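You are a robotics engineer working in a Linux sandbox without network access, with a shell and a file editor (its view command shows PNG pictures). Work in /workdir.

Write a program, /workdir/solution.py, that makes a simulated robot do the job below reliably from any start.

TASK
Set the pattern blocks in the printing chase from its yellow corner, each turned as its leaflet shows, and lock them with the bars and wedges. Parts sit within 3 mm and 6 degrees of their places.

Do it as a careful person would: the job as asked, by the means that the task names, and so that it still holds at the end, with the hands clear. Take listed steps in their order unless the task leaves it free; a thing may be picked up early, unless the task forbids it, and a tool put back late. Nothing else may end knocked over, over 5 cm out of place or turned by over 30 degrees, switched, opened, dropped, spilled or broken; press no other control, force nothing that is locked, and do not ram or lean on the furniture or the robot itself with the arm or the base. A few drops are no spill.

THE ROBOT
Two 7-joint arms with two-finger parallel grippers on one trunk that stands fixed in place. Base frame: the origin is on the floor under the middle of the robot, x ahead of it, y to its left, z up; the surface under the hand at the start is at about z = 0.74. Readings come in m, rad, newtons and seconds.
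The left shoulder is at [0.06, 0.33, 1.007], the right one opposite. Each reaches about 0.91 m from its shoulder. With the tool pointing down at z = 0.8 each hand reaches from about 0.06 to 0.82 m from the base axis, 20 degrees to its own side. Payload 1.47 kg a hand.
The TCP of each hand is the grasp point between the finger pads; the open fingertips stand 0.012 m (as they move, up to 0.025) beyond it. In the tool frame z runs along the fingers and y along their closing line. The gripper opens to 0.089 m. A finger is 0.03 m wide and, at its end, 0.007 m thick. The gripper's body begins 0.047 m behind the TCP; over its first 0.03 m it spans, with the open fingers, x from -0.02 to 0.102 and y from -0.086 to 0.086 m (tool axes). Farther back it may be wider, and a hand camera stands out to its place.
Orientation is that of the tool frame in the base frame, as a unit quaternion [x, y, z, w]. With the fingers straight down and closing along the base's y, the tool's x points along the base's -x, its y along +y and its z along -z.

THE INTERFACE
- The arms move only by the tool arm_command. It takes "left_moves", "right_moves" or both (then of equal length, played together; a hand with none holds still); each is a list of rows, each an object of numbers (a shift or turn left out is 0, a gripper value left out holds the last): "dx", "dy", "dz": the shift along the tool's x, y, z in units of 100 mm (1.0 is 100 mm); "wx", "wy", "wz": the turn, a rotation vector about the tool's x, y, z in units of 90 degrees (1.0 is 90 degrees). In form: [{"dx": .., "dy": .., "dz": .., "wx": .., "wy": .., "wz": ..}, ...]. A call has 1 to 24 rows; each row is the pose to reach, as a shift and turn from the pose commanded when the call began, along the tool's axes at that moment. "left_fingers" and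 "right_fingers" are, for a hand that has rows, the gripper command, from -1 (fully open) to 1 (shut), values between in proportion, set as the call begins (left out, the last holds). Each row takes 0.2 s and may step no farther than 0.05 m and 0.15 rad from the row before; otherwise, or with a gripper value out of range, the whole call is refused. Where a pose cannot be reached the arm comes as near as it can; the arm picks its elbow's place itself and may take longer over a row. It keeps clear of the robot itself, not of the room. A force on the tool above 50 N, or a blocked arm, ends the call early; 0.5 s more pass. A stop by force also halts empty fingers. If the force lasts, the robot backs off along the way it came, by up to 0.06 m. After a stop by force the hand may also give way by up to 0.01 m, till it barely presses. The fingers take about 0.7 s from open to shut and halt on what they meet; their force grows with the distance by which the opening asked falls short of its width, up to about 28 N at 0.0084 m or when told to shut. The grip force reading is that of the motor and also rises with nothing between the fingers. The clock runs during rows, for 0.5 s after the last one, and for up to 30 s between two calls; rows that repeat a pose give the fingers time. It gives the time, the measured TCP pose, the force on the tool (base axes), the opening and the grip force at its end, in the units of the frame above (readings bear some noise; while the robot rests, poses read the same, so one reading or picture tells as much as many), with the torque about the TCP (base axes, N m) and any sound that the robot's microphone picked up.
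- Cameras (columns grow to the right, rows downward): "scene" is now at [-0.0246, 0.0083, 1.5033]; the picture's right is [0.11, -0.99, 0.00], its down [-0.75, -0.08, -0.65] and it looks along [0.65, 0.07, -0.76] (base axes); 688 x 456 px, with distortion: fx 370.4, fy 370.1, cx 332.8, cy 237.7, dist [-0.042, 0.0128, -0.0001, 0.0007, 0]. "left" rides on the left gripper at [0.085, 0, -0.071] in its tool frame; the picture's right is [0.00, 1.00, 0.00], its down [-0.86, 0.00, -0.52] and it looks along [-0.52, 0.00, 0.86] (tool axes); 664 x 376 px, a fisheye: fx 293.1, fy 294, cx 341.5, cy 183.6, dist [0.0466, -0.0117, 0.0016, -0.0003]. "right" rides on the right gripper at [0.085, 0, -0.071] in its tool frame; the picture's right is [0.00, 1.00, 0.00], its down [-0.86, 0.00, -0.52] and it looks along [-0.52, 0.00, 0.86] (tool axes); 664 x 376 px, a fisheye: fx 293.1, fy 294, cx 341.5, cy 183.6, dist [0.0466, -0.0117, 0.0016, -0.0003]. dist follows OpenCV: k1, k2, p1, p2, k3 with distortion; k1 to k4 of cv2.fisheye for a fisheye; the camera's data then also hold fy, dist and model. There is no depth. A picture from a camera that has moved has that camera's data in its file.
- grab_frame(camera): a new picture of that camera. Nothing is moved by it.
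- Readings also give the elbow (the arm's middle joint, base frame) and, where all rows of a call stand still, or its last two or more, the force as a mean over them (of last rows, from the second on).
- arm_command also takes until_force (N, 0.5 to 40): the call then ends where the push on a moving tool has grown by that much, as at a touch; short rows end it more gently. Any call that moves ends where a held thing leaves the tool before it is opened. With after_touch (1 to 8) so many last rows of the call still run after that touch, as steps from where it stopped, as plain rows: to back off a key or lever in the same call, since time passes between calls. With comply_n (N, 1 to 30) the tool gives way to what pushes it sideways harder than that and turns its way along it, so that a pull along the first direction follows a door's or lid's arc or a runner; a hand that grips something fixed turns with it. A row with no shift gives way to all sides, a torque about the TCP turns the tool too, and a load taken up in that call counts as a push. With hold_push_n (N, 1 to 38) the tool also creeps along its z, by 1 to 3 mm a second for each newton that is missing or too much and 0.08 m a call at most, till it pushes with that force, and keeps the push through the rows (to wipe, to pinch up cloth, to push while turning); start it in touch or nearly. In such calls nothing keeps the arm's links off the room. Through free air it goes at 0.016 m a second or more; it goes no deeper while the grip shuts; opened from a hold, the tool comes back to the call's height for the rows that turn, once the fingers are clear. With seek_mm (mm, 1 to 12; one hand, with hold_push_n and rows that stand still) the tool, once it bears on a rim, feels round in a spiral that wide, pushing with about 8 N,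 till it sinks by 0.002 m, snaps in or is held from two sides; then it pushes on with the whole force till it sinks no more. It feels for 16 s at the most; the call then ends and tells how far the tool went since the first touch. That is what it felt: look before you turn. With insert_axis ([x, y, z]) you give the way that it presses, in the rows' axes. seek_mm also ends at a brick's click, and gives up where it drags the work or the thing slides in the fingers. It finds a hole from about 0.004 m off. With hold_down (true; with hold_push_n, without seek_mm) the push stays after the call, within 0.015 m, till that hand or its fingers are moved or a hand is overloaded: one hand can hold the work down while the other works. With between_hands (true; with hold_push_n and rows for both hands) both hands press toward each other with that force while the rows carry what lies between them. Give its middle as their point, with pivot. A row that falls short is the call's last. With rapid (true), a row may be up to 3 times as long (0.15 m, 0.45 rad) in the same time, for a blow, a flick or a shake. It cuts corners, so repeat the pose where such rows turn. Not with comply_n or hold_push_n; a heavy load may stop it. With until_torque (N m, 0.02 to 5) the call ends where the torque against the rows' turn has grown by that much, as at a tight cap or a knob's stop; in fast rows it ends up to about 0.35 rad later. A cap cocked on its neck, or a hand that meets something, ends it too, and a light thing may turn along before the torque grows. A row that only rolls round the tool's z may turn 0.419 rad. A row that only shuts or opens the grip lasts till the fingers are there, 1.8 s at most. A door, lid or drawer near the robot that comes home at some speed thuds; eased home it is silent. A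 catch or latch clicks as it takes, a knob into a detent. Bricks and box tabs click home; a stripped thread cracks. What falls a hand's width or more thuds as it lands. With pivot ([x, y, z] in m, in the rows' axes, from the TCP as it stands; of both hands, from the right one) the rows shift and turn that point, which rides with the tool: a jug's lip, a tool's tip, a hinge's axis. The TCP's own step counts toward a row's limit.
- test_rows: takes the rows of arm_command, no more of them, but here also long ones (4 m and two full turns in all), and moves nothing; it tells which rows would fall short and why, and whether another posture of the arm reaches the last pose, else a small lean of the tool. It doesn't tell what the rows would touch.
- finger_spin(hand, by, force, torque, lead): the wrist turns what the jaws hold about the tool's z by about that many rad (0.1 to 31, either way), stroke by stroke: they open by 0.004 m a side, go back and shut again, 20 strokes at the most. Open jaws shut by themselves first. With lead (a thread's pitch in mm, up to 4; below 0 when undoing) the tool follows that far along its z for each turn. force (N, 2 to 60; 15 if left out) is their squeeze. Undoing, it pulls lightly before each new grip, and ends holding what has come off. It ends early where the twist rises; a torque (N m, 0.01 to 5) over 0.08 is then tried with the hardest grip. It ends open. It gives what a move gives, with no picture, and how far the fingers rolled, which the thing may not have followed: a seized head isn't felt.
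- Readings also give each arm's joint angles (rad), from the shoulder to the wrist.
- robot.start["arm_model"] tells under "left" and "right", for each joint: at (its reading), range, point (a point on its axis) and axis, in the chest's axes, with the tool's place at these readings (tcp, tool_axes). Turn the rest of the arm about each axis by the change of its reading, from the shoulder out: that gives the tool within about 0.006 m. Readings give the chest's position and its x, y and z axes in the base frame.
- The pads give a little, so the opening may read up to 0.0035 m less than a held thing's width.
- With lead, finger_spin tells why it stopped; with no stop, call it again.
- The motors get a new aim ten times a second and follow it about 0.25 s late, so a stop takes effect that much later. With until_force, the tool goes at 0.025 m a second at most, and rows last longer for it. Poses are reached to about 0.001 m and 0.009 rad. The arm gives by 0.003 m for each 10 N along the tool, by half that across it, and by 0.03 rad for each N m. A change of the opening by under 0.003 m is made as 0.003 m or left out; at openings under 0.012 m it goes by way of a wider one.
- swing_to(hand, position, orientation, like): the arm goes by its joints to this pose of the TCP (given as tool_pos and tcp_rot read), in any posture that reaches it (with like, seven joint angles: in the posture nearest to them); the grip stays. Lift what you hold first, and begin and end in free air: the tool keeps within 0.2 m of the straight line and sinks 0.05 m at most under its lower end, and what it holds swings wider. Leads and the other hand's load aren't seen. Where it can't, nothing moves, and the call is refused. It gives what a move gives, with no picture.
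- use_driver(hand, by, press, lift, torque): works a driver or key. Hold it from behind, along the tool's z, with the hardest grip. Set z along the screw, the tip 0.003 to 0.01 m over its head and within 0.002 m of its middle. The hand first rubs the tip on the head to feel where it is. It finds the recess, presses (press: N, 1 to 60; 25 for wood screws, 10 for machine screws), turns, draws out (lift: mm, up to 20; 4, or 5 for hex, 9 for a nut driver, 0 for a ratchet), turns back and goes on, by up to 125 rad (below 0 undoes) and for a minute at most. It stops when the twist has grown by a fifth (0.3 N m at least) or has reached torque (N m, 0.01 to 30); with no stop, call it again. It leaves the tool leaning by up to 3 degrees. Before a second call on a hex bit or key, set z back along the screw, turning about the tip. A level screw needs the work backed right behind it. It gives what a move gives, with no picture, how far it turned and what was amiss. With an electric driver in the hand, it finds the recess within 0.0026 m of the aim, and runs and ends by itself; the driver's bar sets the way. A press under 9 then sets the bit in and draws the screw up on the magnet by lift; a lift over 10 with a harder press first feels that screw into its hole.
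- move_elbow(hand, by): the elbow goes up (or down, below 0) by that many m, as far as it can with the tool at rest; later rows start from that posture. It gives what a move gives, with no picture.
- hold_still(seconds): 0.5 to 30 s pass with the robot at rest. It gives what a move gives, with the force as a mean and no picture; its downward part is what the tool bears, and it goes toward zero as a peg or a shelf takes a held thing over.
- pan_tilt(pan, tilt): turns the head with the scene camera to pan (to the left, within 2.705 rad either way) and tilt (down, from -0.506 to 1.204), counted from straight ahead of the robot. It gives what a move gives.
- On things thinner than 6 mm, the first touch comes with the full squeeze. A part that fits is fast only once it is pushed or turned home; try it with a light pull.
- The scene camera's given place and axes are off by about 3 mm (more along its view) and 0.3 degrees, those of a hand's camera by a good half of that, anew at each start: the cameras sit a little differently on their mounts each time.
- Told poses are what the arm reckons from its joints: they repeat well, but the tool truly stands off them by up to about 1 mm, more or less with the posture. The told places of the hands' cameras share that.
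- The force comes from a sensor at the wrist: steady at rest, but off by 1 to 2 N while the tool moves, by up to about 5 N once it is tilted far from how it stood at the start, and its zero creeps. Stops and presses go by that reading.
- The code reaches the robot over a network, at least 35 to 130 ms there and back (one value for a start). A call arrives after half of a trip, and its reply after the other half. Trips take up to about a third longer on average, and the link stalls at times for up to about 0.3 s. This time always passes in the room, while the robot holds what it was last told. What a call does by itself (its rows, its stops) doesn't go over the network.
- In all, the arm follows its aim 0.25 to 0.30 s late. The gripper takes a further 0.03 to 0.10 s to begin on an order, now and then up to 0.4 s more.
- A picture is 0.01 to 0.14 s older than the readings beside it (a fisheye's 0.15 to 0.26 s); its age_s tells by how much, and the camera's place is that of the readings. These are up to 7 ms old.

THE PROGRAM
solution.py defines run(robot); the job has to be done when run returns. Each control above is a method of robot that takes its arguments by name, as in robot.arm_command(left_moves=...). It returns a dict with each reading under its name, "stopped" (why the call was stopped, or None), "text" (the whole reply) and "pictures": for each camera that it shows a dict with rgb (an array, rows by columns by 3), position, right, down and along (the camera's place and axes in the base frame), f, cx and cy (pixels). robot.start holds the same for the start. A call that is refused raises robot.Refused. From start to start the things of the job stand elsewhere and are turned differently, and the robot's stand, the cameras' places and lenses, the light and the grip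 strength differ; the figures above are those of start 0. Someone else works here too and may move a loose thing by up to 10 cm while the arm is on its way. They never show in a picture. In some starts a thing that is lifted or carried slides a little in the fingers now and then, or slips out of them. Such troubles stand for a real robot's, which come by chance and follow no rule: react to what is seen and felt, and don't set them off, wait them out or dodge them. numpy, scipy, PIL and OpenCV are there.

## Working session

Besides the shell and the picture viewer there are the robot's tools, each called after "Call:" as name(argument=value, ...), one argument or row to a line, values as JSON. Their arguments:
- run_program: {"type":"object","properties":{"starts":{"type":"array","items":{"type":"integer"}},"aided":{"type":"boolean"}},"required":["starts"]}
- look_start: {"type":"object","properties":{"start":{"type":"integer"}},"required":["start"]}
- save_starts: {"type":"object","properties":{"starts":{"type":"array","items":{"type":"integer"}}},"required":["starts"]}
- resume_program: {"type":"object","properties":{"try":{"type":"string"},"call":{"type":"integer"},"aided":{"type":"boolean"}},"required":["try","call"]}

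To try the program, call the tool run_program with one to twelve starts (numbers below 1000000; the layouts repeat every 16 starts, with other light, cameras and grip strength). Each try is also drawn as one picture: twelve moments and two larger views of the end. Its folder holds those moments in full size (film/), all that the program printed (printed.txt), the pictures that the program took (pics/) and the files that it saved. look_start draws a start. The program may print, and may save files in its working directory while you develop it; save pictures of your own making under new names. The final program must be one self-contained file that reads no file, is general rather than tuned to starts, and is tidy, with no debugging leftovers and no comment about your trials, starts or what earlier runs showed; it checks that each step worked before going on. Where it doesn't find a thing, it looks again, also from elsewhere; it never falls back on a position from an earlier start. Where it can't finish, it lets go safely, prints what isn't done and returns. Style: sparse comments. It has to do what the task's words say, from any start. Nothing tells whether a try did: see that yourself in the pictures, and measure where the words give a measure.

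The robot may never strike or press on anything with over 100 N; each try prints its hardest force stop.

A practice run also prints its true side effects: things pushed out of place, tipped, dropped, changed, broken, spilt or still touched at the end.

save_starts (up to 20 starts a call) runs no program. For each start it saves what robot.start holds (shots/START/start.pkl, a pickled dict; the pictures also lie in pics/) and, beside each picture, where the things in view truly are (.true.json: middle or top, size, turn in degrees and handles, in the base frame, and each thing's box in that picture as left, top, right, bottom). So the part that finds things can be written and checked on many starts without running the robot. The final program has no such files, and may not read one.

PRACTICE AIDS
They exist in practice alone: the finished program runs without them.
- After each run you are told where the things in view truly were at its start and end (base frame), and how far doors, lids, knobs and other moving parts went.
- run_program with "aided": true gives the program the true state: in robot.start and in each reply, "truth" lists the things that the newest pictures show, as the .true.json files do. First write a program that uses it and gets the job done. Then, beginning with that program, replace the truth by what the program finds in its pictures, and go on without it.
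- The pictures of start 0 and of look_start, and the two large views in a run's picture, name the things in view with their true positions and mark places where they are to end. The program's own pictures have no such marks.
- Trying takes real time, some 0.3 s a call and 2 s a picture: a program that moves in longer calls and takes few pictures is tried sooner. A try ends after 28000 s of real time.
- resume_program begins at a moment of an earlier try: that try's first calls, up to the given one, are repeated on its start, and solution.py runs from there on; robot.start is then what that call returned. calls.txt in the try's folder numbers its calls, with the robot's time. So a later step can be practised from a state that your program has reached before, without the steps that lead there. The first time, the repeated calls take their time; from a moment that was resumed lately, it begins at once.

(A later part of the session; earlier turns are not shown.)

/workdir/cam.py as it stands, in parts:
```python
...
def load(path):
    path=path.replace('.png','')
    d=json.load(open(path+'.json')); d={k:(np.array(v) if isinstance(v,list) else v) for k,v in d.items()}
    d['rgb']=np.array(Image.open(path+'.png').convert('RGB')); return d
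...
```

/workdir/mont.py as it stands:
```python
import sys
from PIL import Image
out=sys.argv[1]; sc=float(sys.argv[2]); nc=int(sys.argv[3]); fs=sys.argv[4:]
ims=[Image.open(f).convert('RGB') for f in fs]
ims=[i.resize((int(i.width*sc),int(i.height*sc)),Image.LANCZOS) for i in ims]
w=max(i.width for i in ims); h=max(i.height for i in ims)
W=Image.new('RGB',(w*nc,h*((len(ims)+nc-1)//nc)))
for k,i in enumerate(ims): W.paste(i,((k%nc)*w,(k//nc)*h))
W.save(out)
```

View /workdir/v/b.png

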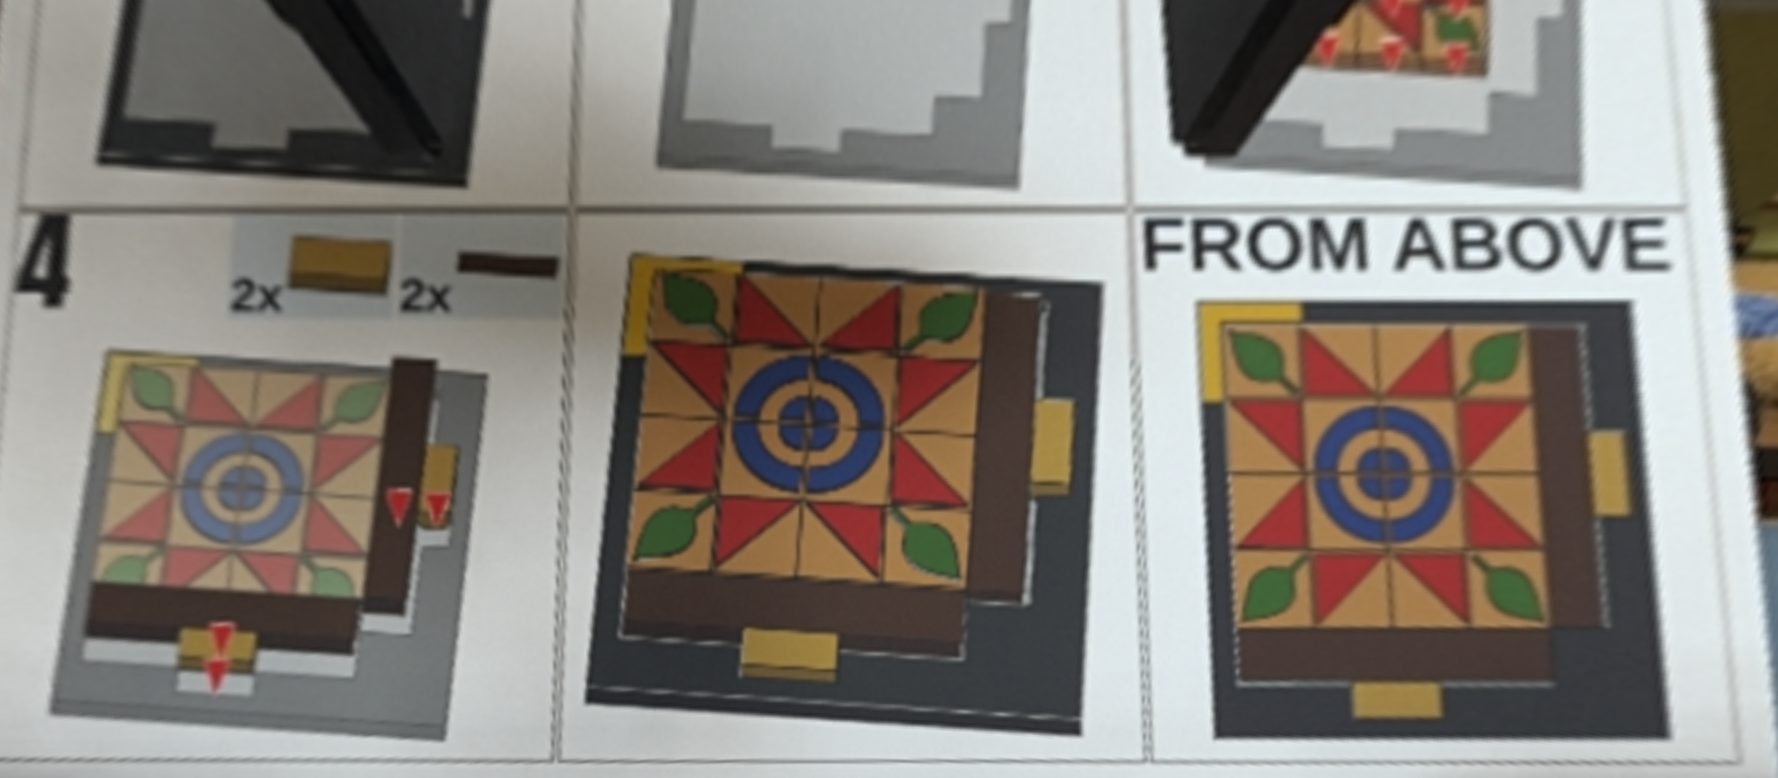

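View /workdir/v/a.png

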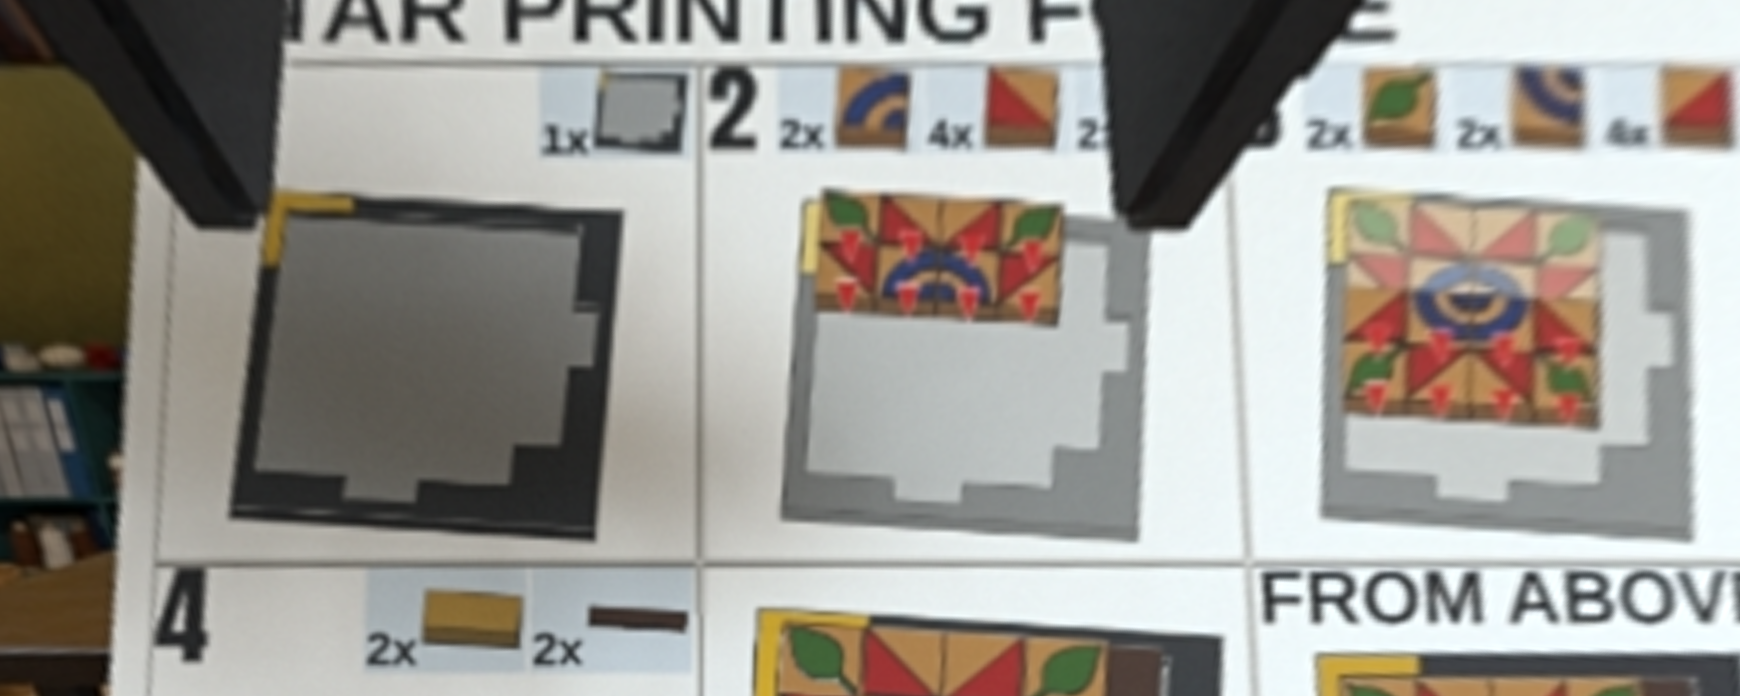

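```bash
cd /workdir; cat > kin.py <<'E'
import numpy as np, pickle
from scipy.spatial.transform import Rotation as Rot
def tool_rot(yaw=0.0, tilt=0.0):
    # yaw 0: camera on far side; tilt>0 fingers point outward
    D=np.diag([1.,-1,-1])
    return Rot.from_euler('z',yaw).as_matrix()@Rot.from_euler('y',-tilt).as_matrix()@D
class Kin:
    def __init__(s,m,chest):
        s.q0=np.array(m['at']); s.pt=np.array(m['point'])+chest; s.ax=np.array(m['axis']); s.ax/=np.linalg.norm(s.ax,axis=1)[:,None]
        s.tcp=np.array(m['tcp'])+chest; s.R0=np.array(m['tool_axes']).T; s.rng=np.array(m['range'])
    def fk(s,q):
        R=np.eye(3); t=np.zeros(3); pts=[];axs=[]
        for i in range(7):
            pts.append(R@s.pt[i]+t); axs.append(R@s.ax[i])
            Q=Rot.from_rotvec(s.ax[i]*(q[i]-s.q0[i])).as_matrix()
            t=R@(s.pt[i]-Q@s.pt[i])+t; R=R@Q
        return R@s.tcp+t,R@s.R0,np.array(pts),np.array(axs)
    def ik(s,p,R,q,n=100):
        q=np.array(q,float)
        for _ in range(n):
            pp,RR,pts,axs=s.fk(q)
            e=np.r_[p-pp,0.3*Rot.from_matrix(R@RR.T).as_rotvec()]
            if np.linalg.norm(e)<1e-4: break
            J=np.vstack([np.cross(axs,pp-pts).T,0.3*axs.T])
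            dq=J.T@np.linalg.solve(J@J.T+1e-4*np.eye(6),e)
            q=np.clip(q+dq*min(1,0.3/np.abs(dq).max()),s.rng[:,0],s.rng[:,1])
        return q,np.linalg.norm(e)
if __name__=='__main__':
    np.set_printoptions(precision=3,suppress=True)
    for i in range(16):
        d=pickle.load(open(f'shots/{i}/start.pkl','rb')); print(i,d['left_joint angles'],d['right_joint angles'])
    d=pickle.load(open('shots/0/start.pkl','rb'))
    for side,sg in (('left',1),('right',-1)):
        K=Kin(d['arm_model'][side],np.array(d['chest position']))
        print(K.fk(np.zeros(7)))
        for p,t in [([0.45,0.35,1.0],0.0),([0.45,0.35,1.0],0.5),([0.45,0.0,0.8],0.5),([0.45,0.0,0.8],0),([0.6,0.0,0.8],0.5),([0.78,0.0,0.8],0.5),([0.78,-0.05,0.8],0.5),([0.72,-0.2,0.8],0.5),([0.78,0.4,0.8],0.5)]:
            p=np.array(p)*[1,sg,1]
            q,e=K.ik(p,tool_rot(0,t),[0,0.3,0,1.5,0,1.3,0]); print(side,p,t,q,round(e,4),K.fk(q)[2][3])
E
python3 kin.py
```

```text
0 [1.059, -0.375, -0.379, 2.049, -0.136, 1.445, -2.419] [1.388, -0.576, -0.799, 2.096, -0.403, 1.478, -2.426]
1 [1.529, -0.545, -1.147, 2.166, -0.518, 1.262, -2.527] [1.414, -0.51, -0.869, 2.197, -0.396, 1.312, -2.423]
2 [0.689, -0.279, -0.253, 2.086, -0.072, 1.328, -2.679] [1.391, -0.572, -0.799, 2.089, -0.401, 1.482, -2.426]
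3 [-0.489, 0.133, -0.239, 1.73, 0.033, 1.283, 2.405] [1.403, -0.536, -0.867, 2.22, -0.415, 1.311, -2.419]
4 [-0.579, -0.264, -0.024, 1.988, -0.007, 1.417, 2.541] [1.393, -0.398, -1.215, 2.044, -0.391, 1.265, -2.813]
5 [1.159, -0.346, -0.757, 1.984, -0.237, 1.415, -2.674] [1.405, -0.564, -0.827, 2.131, -0.41, 1.428, -2.417]
6 [0.689, -0.255, -0.248, 2.128, -0.065, 1.262, -2.674] [2.037, -0.742, -1.567, 1.682, -0.745, 1.489, -2.599]
7 [0.705, -0.18, -0.22, 2.049, -0.04, 1.267, -2.642] [-1.456, 0.6, 1.819, 1.936, -0.588, 1.403, -2.618]
8 [0.686, -0.244, -0.244, 2.155, -0.063, 1.223, -2.672] [1.442, -0.414, -0.878, 2.124, -0.326, 1.306, -2.445]
9 [1.607, -0.487, -1.197, 2.112, -0.476, 1.255, -2.527] [1.379, -0.588, -0.829, 2.197, -0.429, 1.386, -2.416]
10 [0.649, -0.398, -0.274, 2.142, -0.106, 1.386, -2.724] [1.443, -0.407, -0.871, 2.098, -0.318, 1.328, -2.447]
11 [0.695, -0.251, -0.243, 2.033, -0.061, 1.353, -2.669] [1.719, -0.717, -1.021, 1.934, -0.595, 1.625, -2.346]
12 [0.599, -0.515, -0.278, 2.152, -0.136, 1.489, -2.777] [1.454, -0.48, -0.853, 2.063, -0.361, 1.417, -2.426]
13 [1.187, -0.374, -0.754, 2.035, -0.257, 1.391, -2.628] [-1.34, 0.414, 1.674, 1.936, -0.429, 1.278, -2.665]
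14 [0.689, -0.262, -0.25, 2.112, -0.066, 1.283, -2.674] [1.593, -0.532, -1.079, 2.173, -0.487, 1.276, -2.41]
15 [0.721, -0.173, -0.234, 2.056, -0.042, 1.255, -2.637] [1.335, -0.679, -0.754, 2.135, -0.445, 1.543, -2.424]
(array([-0.041,  0.33 ,  1.889]), array([[-1.,  0., -0.],
       [-0., -1.,  0.],
       [-0.,  0.,  1.]]), array([[ 0.06 ,  0.33 ,  1.007],
       [ 0.06 ,  0.33 ,  1.007],
       [ 0.06 ,  0.33 ,  1.3  ],
       [ 0.112,  0.33 ,  1.3  ],
       [ 0.035,  0.33 ,  1.642],
       [ 0.035,  0.33 ,  1.642],
       [-0.041,  0.33 ,  1.739]]), array([[ 0.,  0., -1.],
       [-0.,  1.,  0.],
       [ 0., -0., -1.],
       [-0.,  1., -0.],
       [ 0., -0., -1.],
       [-0.,  1., -0.],
       [ 0., -0., -1.]]))
left [0.45 0.35 1.  ] 0.0 [-0.027 -0.285 -0.021  2.239 -0.007  1.188 -0.045] 0.0 [0.028 0.33  1.303]
left [0.45 0.35 1.  ] 0.5 [-0.024 -0.64  -0.037  2.701  0.011  0.581 -0.067] 0.0 [-0.073  0.329  1.273]
left [0.45 0.   0.8 ] 0.5 [ 0.541  0.3    0.201  2.284 -1.171  0.415  1.783] 0.0 [0.171 0.251 1.272]
left [0.45 0.   0.8 ] 0 [ 0.452  0.389  0.259  2.069 -0.151  0.702  0.809] 0.0 [0.196 0.249 1.259]
left [0.6 0.  0.8] 0.5 [ 0.698  0.576 -0.143  1.904 -0.681  0.311  1.21 ] 0.0 [0.22  0.205 1.224]
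left [0.78 0.   0.8 ] 0.5 [ 0.505  1.091 -0.066  1.014 -0.296  0.611  0.694] 0.0 [0.31  0.196 1.096]
left [ 0.78 -0.05  0.8 ] 0.5 [ 0.555  1.278 -0.049  0.665 -0.294  0.787  0.716] 0.0 [0.312 0.176 1.041]
left [ 0.72 -0.2   0.8 ] 0.5 [ 0.842  1.362 -0.339  0.531 -0.016  0.894  0.837] 0.0381 [0.271 0.12  1.019]
left [0.78 0.4  0.8 ] 0.5 [-0.134  0.797  0.042  1.58   0.089  0.268 -0.192] 0.0001 [0.304 0.361 1.174]
(array([-0.041, -0.33 ,  1.889]), array([[-1., -0.,  0.],
       [ 0., -1., -0.],
       [ 0., -0.,  1.]]), array([[ 0.06 , -0.33 ,  1.007],
       [ 0.06 , -0.33 ,  1.007],
       [ 0.06 , -0.33 ,  1.3  ],
       [ 0.112, -0.33 ,  1.3  ],
       [ 0.035, -0.33 ,  1.643],
       [ 0.035, -0.33 ,  1.643],
       [-0.041, -0.33 ,  1.74 ]]), array([[ 0.,  0.,  1.],
       [-0.,  1.,  0.],
       [-0., -0.,  1.],
       [-0.,  1.,  0.],
       [ 0., -0.,  1.],
       [ 0.,  1.,  0.],
       [ 0., -0.,  1.]]))
right [ 0.45 -0.35  1.  ] 0.0 [-0.027 -0.285 -0.022  2.239 -0.007  1.188 -0.046] 0.0 [ 0.028 -0.33   1.303]
right [ 0.45 -0.35  1.  ] 0.5 [-0.024 -0.64  -0.037  2.701  0.012  0.581 -0.068] 0.0 [-0.073 -0.329  1.273]
right [ 0.45 -0.    0.8 ] 0.5 [ 0.54   0.299  0.201  2.285 -1.172  0.415  1.783] 0.0 [ 0.171 -0.251  1.272]
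right [ 0.45 -0.    0.8 ] 0 [ 0.451  0.388  0.259  2.07  -0.151  0.701  0.808] 0.0 [ 0.196 -0.249  1.259]
right [ 0.6 -0.   0.8] 0.5 [ 0.698  0.575 -0.144  1.905 -0.682  0.31   1.21 ] 0.0 [ 0.22  -0.205  1.225]
right [ 0.78 -0.    0.8 ] 0.5 [ 0.505  1.089 -0.066  1.017 -0.296  0.609  0.694] 0.0 [ 0.31  -0.196  1.096]
right [0.78 0.05 0.8 ] 0.5 [ 0.555  1.274 -0.05   0.673 -0.294  0.784  0.717] 0.0 [ 0.312 -0.176  1.043]
right [0.72 0.2  0.8 ] 0.5 [ 0.843  1.362 -0.343  0.531 -0.011  0.893  0.836] 0.0377 [ 0.271 -0.12   1.019]
right [ 0.78 -0.4   0.8 ] 0.5 [-0.134  0.797  0.042  1.581  0.089  0.268 -0.192] 0.0001 [ 0.304 -0.361  1.174]
```

```bash
cd /workdir; cat > base.py <<'E'
import numpy as np, cv2, pickle, time
from scipy.spatial.transform import Rotation as Rot
np.set_printoptions(precision=4,suppress=True,linewidth=200)
def tool_rot(yaw=0.0, tilt=0.0):
    D=np.diag([1.,-1,-1])
    return Rot.from_euler('z',yaw).as_matrix()@Rot.from_euler('y',-tilt).as_matrix()@D
LOG=[]
class Arm:
    def __init__(s,robot,side):
        s.r=robot; s.side=side; s.upd(robot.start)
        s.p,s.R=s.mp,s.mR
    def upd(s,o):
        s.o=o
        s.mp=np.array(o[s.side+'_tool_pos']); s.mR=Rot.from_quat(o[s.side+'_tcp_rot']).as_matrix()
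    def rep(s,tag=''):
        o=s.o
        extra=[l for l in o['text'].split('\n') if not any(l.startswith(k) for k in ('time','left_','right_','chest','head','left joints','right joints'))]
        print(tag,s.side,'t',o['time'],s.mp,'err',np.round((s.mp-s.p)*1000,1),np.round(np.degrees(Rot.from_matrix(s.mR@s.R.T).as_rotvec()),2),'F',o[s.side+'_ft_force'],'open',o[s.side+'_opening'],o[s.side+'_finger_force'],'q',o[s.side+'_joint angles'],o['stopped'],extra)
    def swing(s,p,R,like):
        o=s.r.swing_to(hand=s.side,position=list(map(float,p)),orientation=list(map(float,Rot.from_matrix(R).as_quat())),like=like); s.upd(o); s.p,s.R=np.array(p),R; s.rep('swing')
    def move(s,p,R=None,step=0.04,fingers=None,hold=0,**kw):
        p=np.array(p,float); R=s.R if R is None else R
        d=s.R.T@(p-s.p); w=Rot.from_matrix(s.R.T@R).as_rotvec()
        n=int(max(1,np.ceil(np.linalg.norm(d)/step),np.ceil(np.linalg.norm(w)/0.14)))
        if n+hold>24:
            s.move((p+s.p)/2,s.R@Rot.from_rotvec(w/2).as_matrix(),step,fingers,**kw)
            return s.move(p,R,step,fingers,hold,**kw)
        rows=[dict(zip(['dx','dy','dz','wx','wy','wz'],map(float,np.r_[d*10*k/n,w/(np.pi/2)*k/n]))) for k in range(1,n+1)]
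        rows+=rows[-1:]*hold
        a={s.side+'_moves':rows}
        if fingers is not None: a[s.side+'_fingers']=fingers
        o=s.r.arm_command(**a,**kw); s.upd(o)
        s.p,s.R=p,R
        s.rep()
        if o['stopped'] or 'out of reach' in o['text']: s.p,s.R=s.mp,s.mR
        return o
    def shot(s,tag=''):
        o=s.r.grab_frame(camera=s.side); print('  shot',tag)
        return o['pictures'][s.side]
E
cat > ex2.py <<'E'
def run(robot):
    L=Arm(robot,'left'); Rr=Arm(robot,'right')
    Rr.swing([0.48,-0.35,1.0],tool_rot(),[0,0.1,0,1.8,0,1.3,0])
    L.swing([0.48,0.35,1.0],tool_rot(),[0,0.1,0,1.8,0,1.3,0])
    # chase
    for p,yaw,t in [([0.60,0.02,0.95],0,0.45),([0.60,0.02,0.87],0,0.45),([0.60,0.02,0.87],0,0.1),([0.58,0.02,0.87],1.5,0.3),([0.60,0.02,0.87],0,0.3),([0.58,0.02,0.87],-1.5,0.3),([0.60,0.02,0.87],0,0.3),([0.53,0.02,0.80],0,0.45),([0.63,0.09,0.80],0,0.45),([0.55,0.07,0.80],0,0.45),([0.55,0.1,0.92],0,0.3)]:
        L.move(p,tool_rot(yaw,t),hold=1); L.shot()
    # wedge at about (0.715,0.435)
    for p,yaw,t in [([0.68,0.40,0.92],0,0.45),([0.70,0.435,0.80],0,0.45),([0.66,0.435,0.80],0,0.8),([0.64,0.435,0.81],0,1.1),([0.64,0.48,0.85],0,0.3),([0.715,0.50,0.80],-1.5,0.3),([0.715,0.51,0.80],-1.5,0.6),([0.64,0.48,0.85],0,0.3),([0.64,0.38,0.85],0,0.45),([0.58,0.33,0.81],0,0.45),([0.58,0.21,0.81],0,0.45),([0.65,0.21,0.81],0,0.45),([0.58,0.21,0.86],0,0.2)]:
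        L.move(p,tool_rot(yaw,t),hold=1); L.shot()
    # finger length by touch
    L.move([0.42,0.2,0.86],tool_rot())
    for f in (-1,-0.5,-0.2,0.0,0.2,0.5,0.7,1.0):
        L.move([0.42,0.2,0.78],fingers=f,hold=4); L.shot()
        L.move([0.42,0.2,0.735],step=0.002,until_force=3)
        L.move([0.42,0.2,0.78])
    L.move([0.42,0.1,0.90],tool_rot(np.pi/2*0,0),fingers=-0.1)
    Rr.move([0.45,-0.1,0.95],tool_rot(np.pi/2,0.9)); Rr.move([0.42,-0.02,0.95],tool_rot(np.pi/2,1.9)); Rr.shot()
    L.move([0.42,0.1,0.90],tool_rot(np.pi/2,0),fingers=-0.1); Rr.shot()
    L.move([0.42,0.1,0.90],fingers=1,hold=4); Rr.shot()
    L.move([0.42,0.1,0.90],fingers=-1,hold=4); Rr.shot()
E
cat base.py ex2.py > solution.py
```

```text
(no output)
```

Call:
run_program(
  starts=[0],
  aided=true,
)

```text
start 0: the program ran to its end; ended at 114 s after 93 calls; force stops 0; side effects: none; picture: runs/004_start0/film.png
truly, at the start (base frame, m): printing chase middle [0.614, 0.005, 0.75], turned -179.0 degrees; leaf block middle [0.652, 0.2, 0.76], turned -176.0 degrees; point block middle [0.652, -0.246, 0.76], turned -89.0 degrees; point block middle [0.579, -0.246, 0.76], turned 3.0 degrees; leaf block middle [0.652, 0.266, 0.76], turned -175.0 degrees; point block middle [0.652, -0.18, 0.76], turned 176.0 degrees; ring block middle [0.567, 0.334, 0.76], turned 34.0 degrees; ring block middle [0.579, 0.266, 0.76], turned 95.0 degrees; point block middle [0.579, -0.312, 0.76], turned -176.0 degrees; point block middle [0.725, 0.2, 0.76], turned -92.0 degrees; ring block middle [0.725, -0.18, 0.76], turned -90.0 degrees; ring block middle [0.652, -0.312, 0.76], turned 178.0 degrees; point block middle [0.743, 0.35, 0.76], turned 106.0 degrees; leaf block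 middle [0.623, 0.437, 0.754], turned 93.0 degrees; point block middle [0.579, 0.2, 0.76], turned 86.0 degrees; point block middle [0.73, -0.262, 0.76], turned 16.0 degrees
truly, at the end (base frame, m): printing chase middle [0.614, 0.005, 0.75], turned -179.0 degrees; leaf block middle [0.652, 0.2, 0.76], turned -176.0 degrees; point block middle [0.652, -0.246, 0.76], turned -89.0 degrees; point block middle [0.579, -0.246, 0.76], turned 3.0 degrees; leaf block middle [0.652, 0.266, 0.76], turned -175.0 degrees; point block middle [0.652, -0.18, 0.76], turned 176.0 degrees; ring block middle [0.567, 0.334, 0.76], turned 34.0 degrees; ring block middle [0.579, 0.266, 0.76], turned 95.0 degrees; point block middle [0.579, -0.312, 0.76], turned -176.0 degrees; point block middle [0.725, 0.2, 0.76], turned -92.0 degrees; ring block middle [0.725, -0.18, 0.76], turned -90.0 degrees; ring block middle [0.652, -0.312, 0.76], turned 178.0 degrees; point block middle [0.743, 0.35, 0.76], turned 106.0 degrees; leaf block middle [0.623, 0.437, 0.754], turned 93.0 degrees; point block middle [0.579, 0.2, 0.76], turned 86.0 degrees; point block middle [0.73, -0.262, 0.76], turned 16.0 degrees
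0.1 -0.1 30.4] [ 0.   -0.11  0.  ] F [0.3, -0.2, 0.7] open 0.0129 0.2 q [0.188, 0.138, 0.152, 2.571, -0.052, 0.431, 0.386] stopped in row 9 (left hand): the force on the tool changed by as much as was asked; the commanded pose now lies on the row's line, as far along as the tool got ["stopped in row 9 (left hand): the force on the tool changed by as much as was asked; the commanded pose now lies on the row's line, as far along as the tool got"]
 left t 94.9 [0.4192 0.2001 0.7796] err [-0.8  0.1 -0.4] [0. 0. 0.] F [0.0, 0.1, 0.1] open 0.0129 0.1 q [0.185, 0.091, 0.159, 2.573, -0.035, 0.476, 0.372] None []
 left t 96.7 [0.4204 0.2004 0.7797] err [ 0.4  0.4 -0.3] [0. 0. 0.] F [0.3, 0.0, 0.3] open 0.0 22.8 q [0.185, 0.093, 0.157, 2.569, -0.035, 0.478, 0.37] None []
  shot 
 left t 99.2 [0.42   0.2002 0.7643] err [ 0.   0.2 29.3] [0. 0. 0.] F [0.2, -0.1, 0.4] open 0.0 23.4 q [0.187, 0.141, 0.152, 2.571, -0.054, 0.428, 0.386] stopped in row 10 (left hand): the force on the tool changed by as much as was asked; the commanded pose now lies on the row's line, as far along as the tool got ["stopped in row 10 (left hand): the force on the tool changed by as much as was asked; the commanded pose now lies on the row's line, as far along as the tool got"]
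 left t 100.0 [0.4199 0.1995 0.7799] err [-0.1 -0.5 -0.1] [ 0.    0.   -0.11] F [0.3, -0.1, 0.2] open 0.0 22.3 q [0.185, 0.091, 0.159, 2.569, -0.035, 0.478, 0.372] None []
 left t 101.6 [0.4204 0.0996 0.9005] err [ 0.4 -0.4  0.5] [-0.11  0.23  0.  ] F [0.2, -0.1, 0.0] open 0.0487 0.1 q [0.293, -0.054, 0.271, 2.302, 0.024, 0.894, 0.55] None []
 right t 104.8 [ 0.4506 -0.1001  0.9506] err [ 0.6 -0.1  0.6] [-0.1  -0.15 -0.07] F [0.2, 0.6, -0.2] open 0.0888 0.1 q [0.525, -0.106, -0.33, 2.402, 1.1, 0.991, -2.093] None []
 right t 107.0 [ 0.4202 -0.0201  0.9502] err [ 0.2 -0.1  0.2] [-0.15 -0.14 -0.2 ] F [-0.3, 0.2, 0.2] open 0.0888 0.1 q [0.41, 0.461, -0.258, 2.424, 1.874, 1.943, -2.836] None []
  shot 
 left t 110.0 [0.421  0.0995 0.9003] err [ 1.  -0.5  0.3] [0.08 0.24 0.  ] F [0.3, 0.2, 0.2] open 0.0487 0.0 q [0.248, -0.052, 0.318, 2.299, 0.021, 0.895, 2.122] None []
  shot 
 left t 112.0 [0.421  0.0994 0.9003] err [ 1.  -0.6  0.3] [0.08 0.24 0.  ] F [0.5, 0.1, 0.0] open 0.0 18.4 q [0.25, -0.052, 0.316, 2.299, 0.021, 0.895, 2.122] None []
  shot 
 left t 114.3 [0.421  0.0994 0.9003] err [ 1.  -0.6  0.3] [0.08 0.24 0.  ] F [0.2, 0.1, 0.1] open 0.0888 0.0 q [0.25, -0.052, 0.316, 2.299, 0.021, 0.895, 2.122] None []
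  shot
```

```bash
cd /workdir/runs/004_start0; grep -v "shot" printed.txt | cut -c1-200; ls pics/*.png | xargs -n1 basename | tr '\n' ' '
```

```text
swing right t 3.4 [ 0.4801 -0.3504  0.9994] err [ 0.1 -0.4 -0.6] [ 0.    0.11 -0.11] F [-0.3, -0.1, 0.1] open 0.0888 0.0 q [-0.016, -0.182, -0.03, 2.142, -0.007, 1.185, -0.042] None []
swing left t 6.9 [0.4803 0.3497 0.9998] err [ 0.3 -0.3 -0.2] [-0.23  0.23  0.23] F [0.0, 0.1, 0.3] open 0.0888 0.1 q [-0.012, -0.18, -0.033, 2.138, -0.003, 1.187, -0.042] None []
 left t 9.6 [0.5996 0.0198 0.9495] err [-0.4 -0.2 -0.5] [ 0.   -0.09  0.  ] F [-0.2, 1.1, 0.3] open 0.0888 0.1 q [0.353, 0.297, 0.248, 1.855, -0.515, 0.674, 0.93] None []
 left t 10.8 [0.5997 0.02   0.8697] err [-0.3  0.  -0.3] [ 0.   -0.09  0.  ] F [-0.2, 1.1, 0.2] open 0.0888 0.1 q [0.394, 0.417, 0.178, 1.916, -0.653, 0.508, 1.072] None []
 left t 12.3 [0.5996 0.0198 0.8704] err [-0.4 -0.2  0.4] [ 0.01  0.11 -0.11] F [0.0, 0.5, 0.0] open 0.0888 0.0 q [0.264, 0.569, 0.34, 1.597, -0.288, 0.937, 0.709] None []
 left t 15.3 [0.5796 0.0199 0.8699] err [-0.4 -0.1 -0.1] [-0.18  0.03  0.13] F [-0.4, -0.3, -0.2] open 0.0888 0.1 q [0.635, 0.679, -0.009, 1.351, -0.257, 1.281, 2.224] None []
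 left t 18.4 [0.6    0.0201 0.8704] err [0.  0.1 0.4] [ 0.24 -0.06 -0.08] F [-0.2, 0.6, 0.4] open 0.0888 0.0 q [0.319, 0.466, 0.271, 1.799, -0.45, 0.681, 0.869] None []
 left t 21.4 [0.5795 0.0204 0.8703] err [-0.5  0.4  0.3] [ 0.11 -0.19  0.07] F [0.2, 0.1, 0.4] open 0.0888 0.1 q [-0.251, 0.62, 0.841, 1.787, -0.278, 0.768, -0.859] None []
 left t 24.4 [0.6002 0.0201 0.8705] err [0.2 0.1 0.5] [ 0.1  -0.06  0.13] F [0.2, 1.0, 0.1] open 0.0888 0.0 q [0.335, 0.464, 0.251, 1.799, -0.438, 0.677, 0.864] None []
 left t 25.9 [0.5296 0.0201 0.7997] err [-0.4  0.1 -0.3] [-0.03  0.02  0.11] F [0.1, 1.1, 0.3] open 0.0888 0.1 q [0.574, 0.408, 0.019, 2.135, -0.876, 0.332, 1.393] None []
 left t 27.5 [0.6299 0.0906 0.8002] err [-0.1  0.6  0.2] [-0.14  0.13  0.09] F [0.0, 0.8, 0.1] open 0.0888 0.1 q [0.328, 0.534, 0.068, 1.962, -0.728, 0.295, 1.045] None []
 left t 28.9 [0.5495 0.0709 0.7999] err [-0.5  0.9 -0.1] [-0.05  0.02  0.22] F [0.2, 0.8, 0.5] open 0.0888 0.0 q [0.461, 0.382, 0.012, 2.187, -0.895, 0.262, 1.311] None []
 left t 30.6 [0.5496 0.0998 0.9209] err [-0.4 -0.2  0.9] [-0.11 -0.06 -0.02] F [-0.1, 0.8, 0.5] open 0.0888 0.1 q [0.216, 0.124, 0.265, 2.124, -0.279, 0.644, 0.675] None []
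 left t 33.3 [0.6797 0.4004 0.9202] err [-0.3  0.4  0.2] [ 0.05 -0.09 -0.22] F [-0.1, 0.8, 0.5] open 0.0888 0.2 q [-0.234, 0.302, 0.119, 1.972, 0.054, 0.421, -0.176] None []
 left t 35.1 [0.7001 0.4352 0.7998] err [ 0.1  0.2 -0.2] [ 0.05 -0.09 -0.22] F [0.1, 1.1, -0.1] open 0.0888 0.0 q [-0.293, 0.602, 0.133, 1.909, 0.072, 0.192, -0.271] None []
 left t 36.6 [0.6595 0.4351 0.8005] err [-0.5  0.1  0.5] [ 0.15 -0.06 -0.06] F [-0.2, 1.7, 1.0] open 0.0888 0.0 q [-0.649, 0.635, 0.468, 2.258, 0.017, -0.466, -0.393] None []
 left t 38.0 [0.6398 0.4348 0.8101] err [-0.2 -0.2  0.1] [ 0.04 -0.06  0.16] F [-0.6, 2.1, 1.1] open 0.0888 0.0 q [-0.74, 0.805, 0.483, 2.346, -0.206, -0.949, -0.365] None []
 left t 40.0 [0.6401 0.4803 0.85  ] err [0.1 0.3 0. ] [-0.03 -0.17  0.23] F [0.0, 0.5, 0.1] open 0.0888 0.1 q [-0.607, 0.422, 0.354, 1.976, -0.117, 0.478, -0.204] None []
 left t 43.1 [0.715  0.4998 0.7994] err [ 0.  -0.2 -0.6] [-0.07 -0.1  -0.35] F [0.0, 0.5, 0.5] open 0.0888 0.0 q [-0.67, 1.1, 0.639, 1.004, -0.284, 1.229, -1.717] None []
 left t 44.6 [0.7147 0.5093 0.7996] err [-0.3 -0.7 -0.4] [-0.11 -0.06 -0.14] F [0.1, 1.0, 0.2] open 0.0888 0.1 q [-0.663, 1.342, 0.724, 0.599, -0.133, 1.497, -1.862] None []
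 left t 47.6 [0.6396 0.4805 0.8501] err [-0.4  0.5  0.1] [-0.13 -0.19  0.1 ] F [0.3, 0.8, 0.2] open 0.0888 0.1 q [-0.56, 0.414, 0.304, 1.979, -0.066, 0.475, -0.243] None []
 left t 49.1 [0.6393 0.3797 0.8499] err [-0.7 -0.3 -0.1] [0.09 0.13 0.14] F [0.1, 1.2, 0.3] open 0.0888 0.0 q [-0.358, 0.326, 0.257, 2.19, -0.14, 0.19, 0.0] None []
 left t 50.5 [0.5797 0.3301 0.81  ] err [-0.3  0.1  0. ] [0.09 0.02 0.14] F [0.3, 1.0, 0.1] open 0.0888 0.0 q [-0.112, 0.269, 0.07, 2.428, -0.264, -0.003, 0.215] None []
 left t 52.1 [0.58   0.2105 0.8103] err [0.  0.5 0.3] [0.09 0.02 0.14] F [0.2, 1.0, 0.6] open 0.0888 0.0 q [0.435, 0.305, -0.243, 2.353, -0.449, 0.059, 0.663] None []
 left t 53.4 [0.6501 0.2101 0.8097] err [ 0.1  0.1 -0.3] [0.09 0.02 0.14] F [0.2, 0.7, 0.5] open 0.0888 0.0 q [0.272, 0.463, -0.087, 2.094, -0.33, 0.155, 0.52] None []
 left t 54.8 [0.58   0.2092 0.8602] err [ 0.  -0.8  0.2] [-0.01 -0.02  0.11] F [0.0, 0.4, -0.2] open 0.0888 0.0 q [0.15, 0.23, 0.091, 2.143, -0.126, 0.578, 0.339] None []
 left t 56.4 [0.4189 0.1998 0.8606] err [-1.1 -0.2  0.6] [ 0.11 -0.23  0.  ] F [0.2, 0.3, 0.0] open 0.0888 0.0 q [0.194, -0.129, 0.155, 2.519, 0.026, 0.749, 0.33] None []
 left t 58.2 [0.4199 0.2001 0.7796] err [-0.1  0.1 -0.4] [ 0.11 -0.11  0.11] F [-0.2, 0.0, -0.1] open 0.0888 0.0 q [0.188, 0.093, 0.154, 2.567, -0.033, 0.482, 0.374] None []
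 left t 62.0 [0.4199 0.1999 0.7523] err [-0.1 -0.1 17.3] [0.   0.   0.11] F [0.2, 0.0, 0.3] open 0.0888 0.1 q [0.195, 0.182, 0.141, 2.569, -0.068, 0.393, 0.4] stopped in row 16 (left hand): the force 
 left t 62.8 [0.4198 0.2005 0.7796] err [-0.2  0.5 -0.4] [ 0.   -0.11 -0.  ] F [0.0, -0.1, 0.1] open 0.0888 0.0 q [0.187, 0.093, 0.155, 2.569, -0.033, 0.48, 0.372] None []
 left t 64.6 [0.42   0.2004 0.7797] err [ 0.   0.4 -0.3] [ 0.   -0.11 -0.  ] F [0.2, -0.1, 0.0] open 0.0669 0.1 q [0.187, 0.093, 0.155, 2.569, -0.033, 0.48, 0.372] None []
 left t 67.8 [0.4201 0.2003 0.7594] err [ 0.1  0.3 24.4] [ 0.   -0.11 -0.  ] F [-0.2, 0.2, 1.1] open 0.0669 0.1 q [0.19, 0.159, 0.147, 2.569, -0.059, 0.415, 0.391] stopped in row 13 (left hand): the f
 left t 68.6 [0.4188 0.2001 0.7799] err [-1.2  0.1 -0.1] [ 0.   -0.11 -0.11] F [-0.1, 0.3, 0.2] open 0.0669 0.1 q [0.187, 0.089, 0.157, 2.573, -0.033, 0.478, 0.374] None []
 left t 70.4 [0.4191 0.2001 0.78  ] err [-0.9  0.1  0. ] [ 0.   -0.   -0.11] F [0.0, 0.3, 0.1] open 0.0529 0.1 q [0.187, 0.089, 0.157, 2.571, -0.033, 0.48, 0.374] None []
 left t 73.2 [0.4199 0.1996 0.7624] err [-0.1 -0.4 27.4] [ 0.   -0.   -0.11] F [-0.5, 0.2, 0.8] open 0.0529 0.1 q [0.19, 0.148, 0.15, 2.571, -0.056, 0.424, 0.389] stopped in row 11 (left hand): the fo
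 left t 74.1 [0.4195 0.1998 0.7798] err [-0.5 -0.2 -0.2] [0. 0. 0.] F [-0.1, -0.1, -0.3] open 0.0529 0.1 q [0.187, 0.091, 0.157, 2.571, -0.033, 0.48, 0.374] None []
 left t 76.1 [0.4195 0.1998 0.7799] err [-0.5 -0.2 -0.1] [0. 0. 0.] F [-0.2, 0.0, -0.3] open 0.0448 0.1 q [0.187, 0.091, 0.157, 2.571, -0.033, 0.48, 0.374] None []
 left t 78.8 [0.4196 0.2003 0.7634] err [-0.4  0.3 28.4] [0. 0. 0.] F [0.1, -0.3, 0.2] open 0.0448 0.2 q [0.188, 0.143, 0.15, 2.573, -0.054, 0.428, 0.387] stopped in row 10 (left hand): the force on t
 left t 79.6 [0.42   0.1999 0.7798] err [ 0.  -0.1 -0.2] [0. 0. 0.] F [-0.1, 0.2, 0.0] open 0.0448 0.1 q [0.187, 0.093, 0.157, 2.569, -0.033, 0.48, 0.374] None []
 left t 81.3 [0.42   0.1999 0.7798] err [ 0.  -0.1 -0.2] [0. 0. 0.] F [-0.1, 0.2, 0.1] open 0.0361 0.1 q [0.187, 0.093, 0.157, 2.569, -0.033, 0.48, 0.374] None []
 left t 84.0 [0.4201 0.1996 0.7647] err [ 0.1 -0.4 29.7] [0. 0. 0.] F [0.2, 0.1, 0.5] open 0.0361 0.1 q [0.188, 0.141, 0.152, 2.569, -0.054, 0.431, 0.387] stopped in row 10 (left hand): the force on t
 left t 84.8 [0.4197 0.1998 0.7799] err [-0.3 -0.2 -0.1] [ 0.   -0.11  0.  ] F [-0.3, 0.0, 0.1] open 0.0361 0.1 q [0.185, 0.091, 0.157, 2.569, -0.033, 0.478, 0.372] None []
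 left t 86.5 [0.4197 0.1997 0.7798] err [-0.3 -0.3 -0.2] [ 0.   -0.11  0.  ] F [0.0, 0.0, 0.1] open 0.0221 0.1 q [0.185, 0.093, 0.157, 2.569, -0.033, 0.48, 0.374] None []
 left t 89.0 [0.42   0.2004 0.7653] err [ 0.   0.4 30.3] [0. 0. 0.] F [0.1, 0.0, 0.4] open 0.0221 0.0 q [0.187, 0.138, 0.152, 2.571, -0.052, 0.433, 0.384] stopped in row 10 (left hand): the force on t
 left t 89.8 [0.4199 0.1996 0.7802] err [-0.1 -0.4  0.2] [ 0.   -0.11  0.  ] F [-0.1, 0.0, 0.2] open 0.0221 0.0 q [0.185, 0.091, 0.159, 2.569, -0.033, 0.48, 0.374] None []
 left t 91.6 [0.4199 0.1994 0.7801] err [-0.1 -0.6  0.1] [ 0.   -0.11  0.  ] F [0.0, 0.0, 0.2] open 0.0129 0.1 q [0.187, 0.091, 0.159, 2.569, -0.033, 0.48, 0.374] None []
 left t 94.1 [0.4201 0.1999 0.7654] err [ 0.1 -0.1 30.4] [ 0.   -0.11  0.  ] F [0.3, -0.2, 0.7] open 0.0129 0.2 q [0.188, 0.138, 0.152, 2.571, -0.052, 0.431, 0.386] stopped in row 9 (left hand): the f
 left t 94.9 [0.4192 0.2001 0.7796] err [-0.8  0.1 -0.4] [0. 0. 0.] F [0.0, 0.1, 0.1] open 0.0129 0.1 q [0.185, 0.091, 0.159, 2.573, -0.035, 0.476, 0.372] None []
 left t 96.7 [0.4204 0.2004 0.7797] err [ 0.4  0.4 -0.3] [0. 0. 0.] F [0.3, 0.0, 0.3] open 0.0 22.8 q [0.185, 0.093, 0.157, 2.569, -0.035, 0.478, 0.37] None []
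 left t 99.2 [0.42   0.2002 0.7643] err [ 0.   0.2 29.3] [0. 0. 0.] F [0.2, -0.1, 0.4] open 0.0 23.4 q [0.187, 0.141, 0.152, 2.571, -0.054, 0.428, 0.386] stopped in row 10 (left hand): the force on th
 left t 100.0 [0.4199 0.1995 0.7799] err [-0.1 -0.5 -0.1] [ 0.    0.   -0.11] F [0.3, -0.1, 0.2] open 0.0 22.3 q [0.185, 0.091, 0.159, 2.569, -0.035, 0.478, 0.372] None []
 left t 101.6 [0.4204 0.0996 0.9005] err [ 0.4 -0.4  0.5] [-0.11  0.23  0.  ] F [0.2, -0.1, 0.0] open 0.0487 0.1 q [0.293, -0.054, 0.271, 2.302, 0.024, 0.894, 0.55] None []
 right t 104.8 [ 0.4506 -0.1001  0.9506] err [ 0.6 -0.1  0.6] [-0.1  -0.15 -0.07] F [0.2, 0.6, -0.2] open 0.0888 0.1 q [0.525, -0.106, -0.33, 2.402, 1.1, 0.991, -2.093] None []
 right t 107.0 [ 0.4202 -0.0201  0.9502] err [ 0.2 -0.1  0.2] [-0.15 -0.14 -0.2 ] F [-0.3, 0.2, 0.2] open 0.0888 0.1 q [0.41, 0.461, -0.258, 2.424, 1.874, 1.943, -2.836] None []
 left t 110.0 [0.421  0.0995 0.9003] err [ 1.  -0.5  0.3] [0.08 0.24 0.  ] F [0.3, 0.2, 0.2] open 0.0487 0.0 q [0.248, -0.052, 0.318, 2.299, 0.021, 0.895, 2.122] None []
 left t 112.0 [0.421  0.0994 0.9003] err [ 1.  -0.6  0.3] [0.08 0.24 0.  ] F [0.5, 0.1, 0.0] open 0.0 18.4 q [0.25, -0.052, 0.316, 2.299, 0.021, 0.895, 2.122] None []
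 left t 114.3 [0.421  0.0994 0.9003] err [ 1.  -0.6  0.3] [0.08 0.24 0.  ] F [0.2, 0.1, 0.1] open 0.0888 0.0 q [0.25, -0.052, 0.316, 2.299, 0.021, 0.895, 2.122] None []
000_left.png 000_right.png 000_scene.png 005_left.png 007_left.png 010_left.png 012_left.png 015_left.png 017_left.png 020_left.png 022_left.png 024_left.png 026_left.png 029_left.png 031_left.png 033_left.png 036_left.png 038_left.png 040_left.png 043_left.png 045_left.png 047_left.png 050_left.png 052_left.png 054_left.png 056_left.png 059_left.png 062_left.png 067_left.png 072_left.png 077_left.png 082_left.png 087_left.png 092_left.png 097_left.png 105_right.png 107_right.png 110_right.png 112_right.png 
```

```bash
cd /workdir; P=runs/004_start0/pics; python3 mont.py v/a.png 1.3 2 $P/033_left.png $P/036_left.png $P/038_left.png $P/045_left.png $P/052_left.png $P/054_left.png;  python3 mont.py v/b.png 1.3 2 $P/105_right.png $P/107_right.png $P/110_right.png $P/112_right.png $P/007_left.png $P/024_left.png
```

```text
(no output)
```

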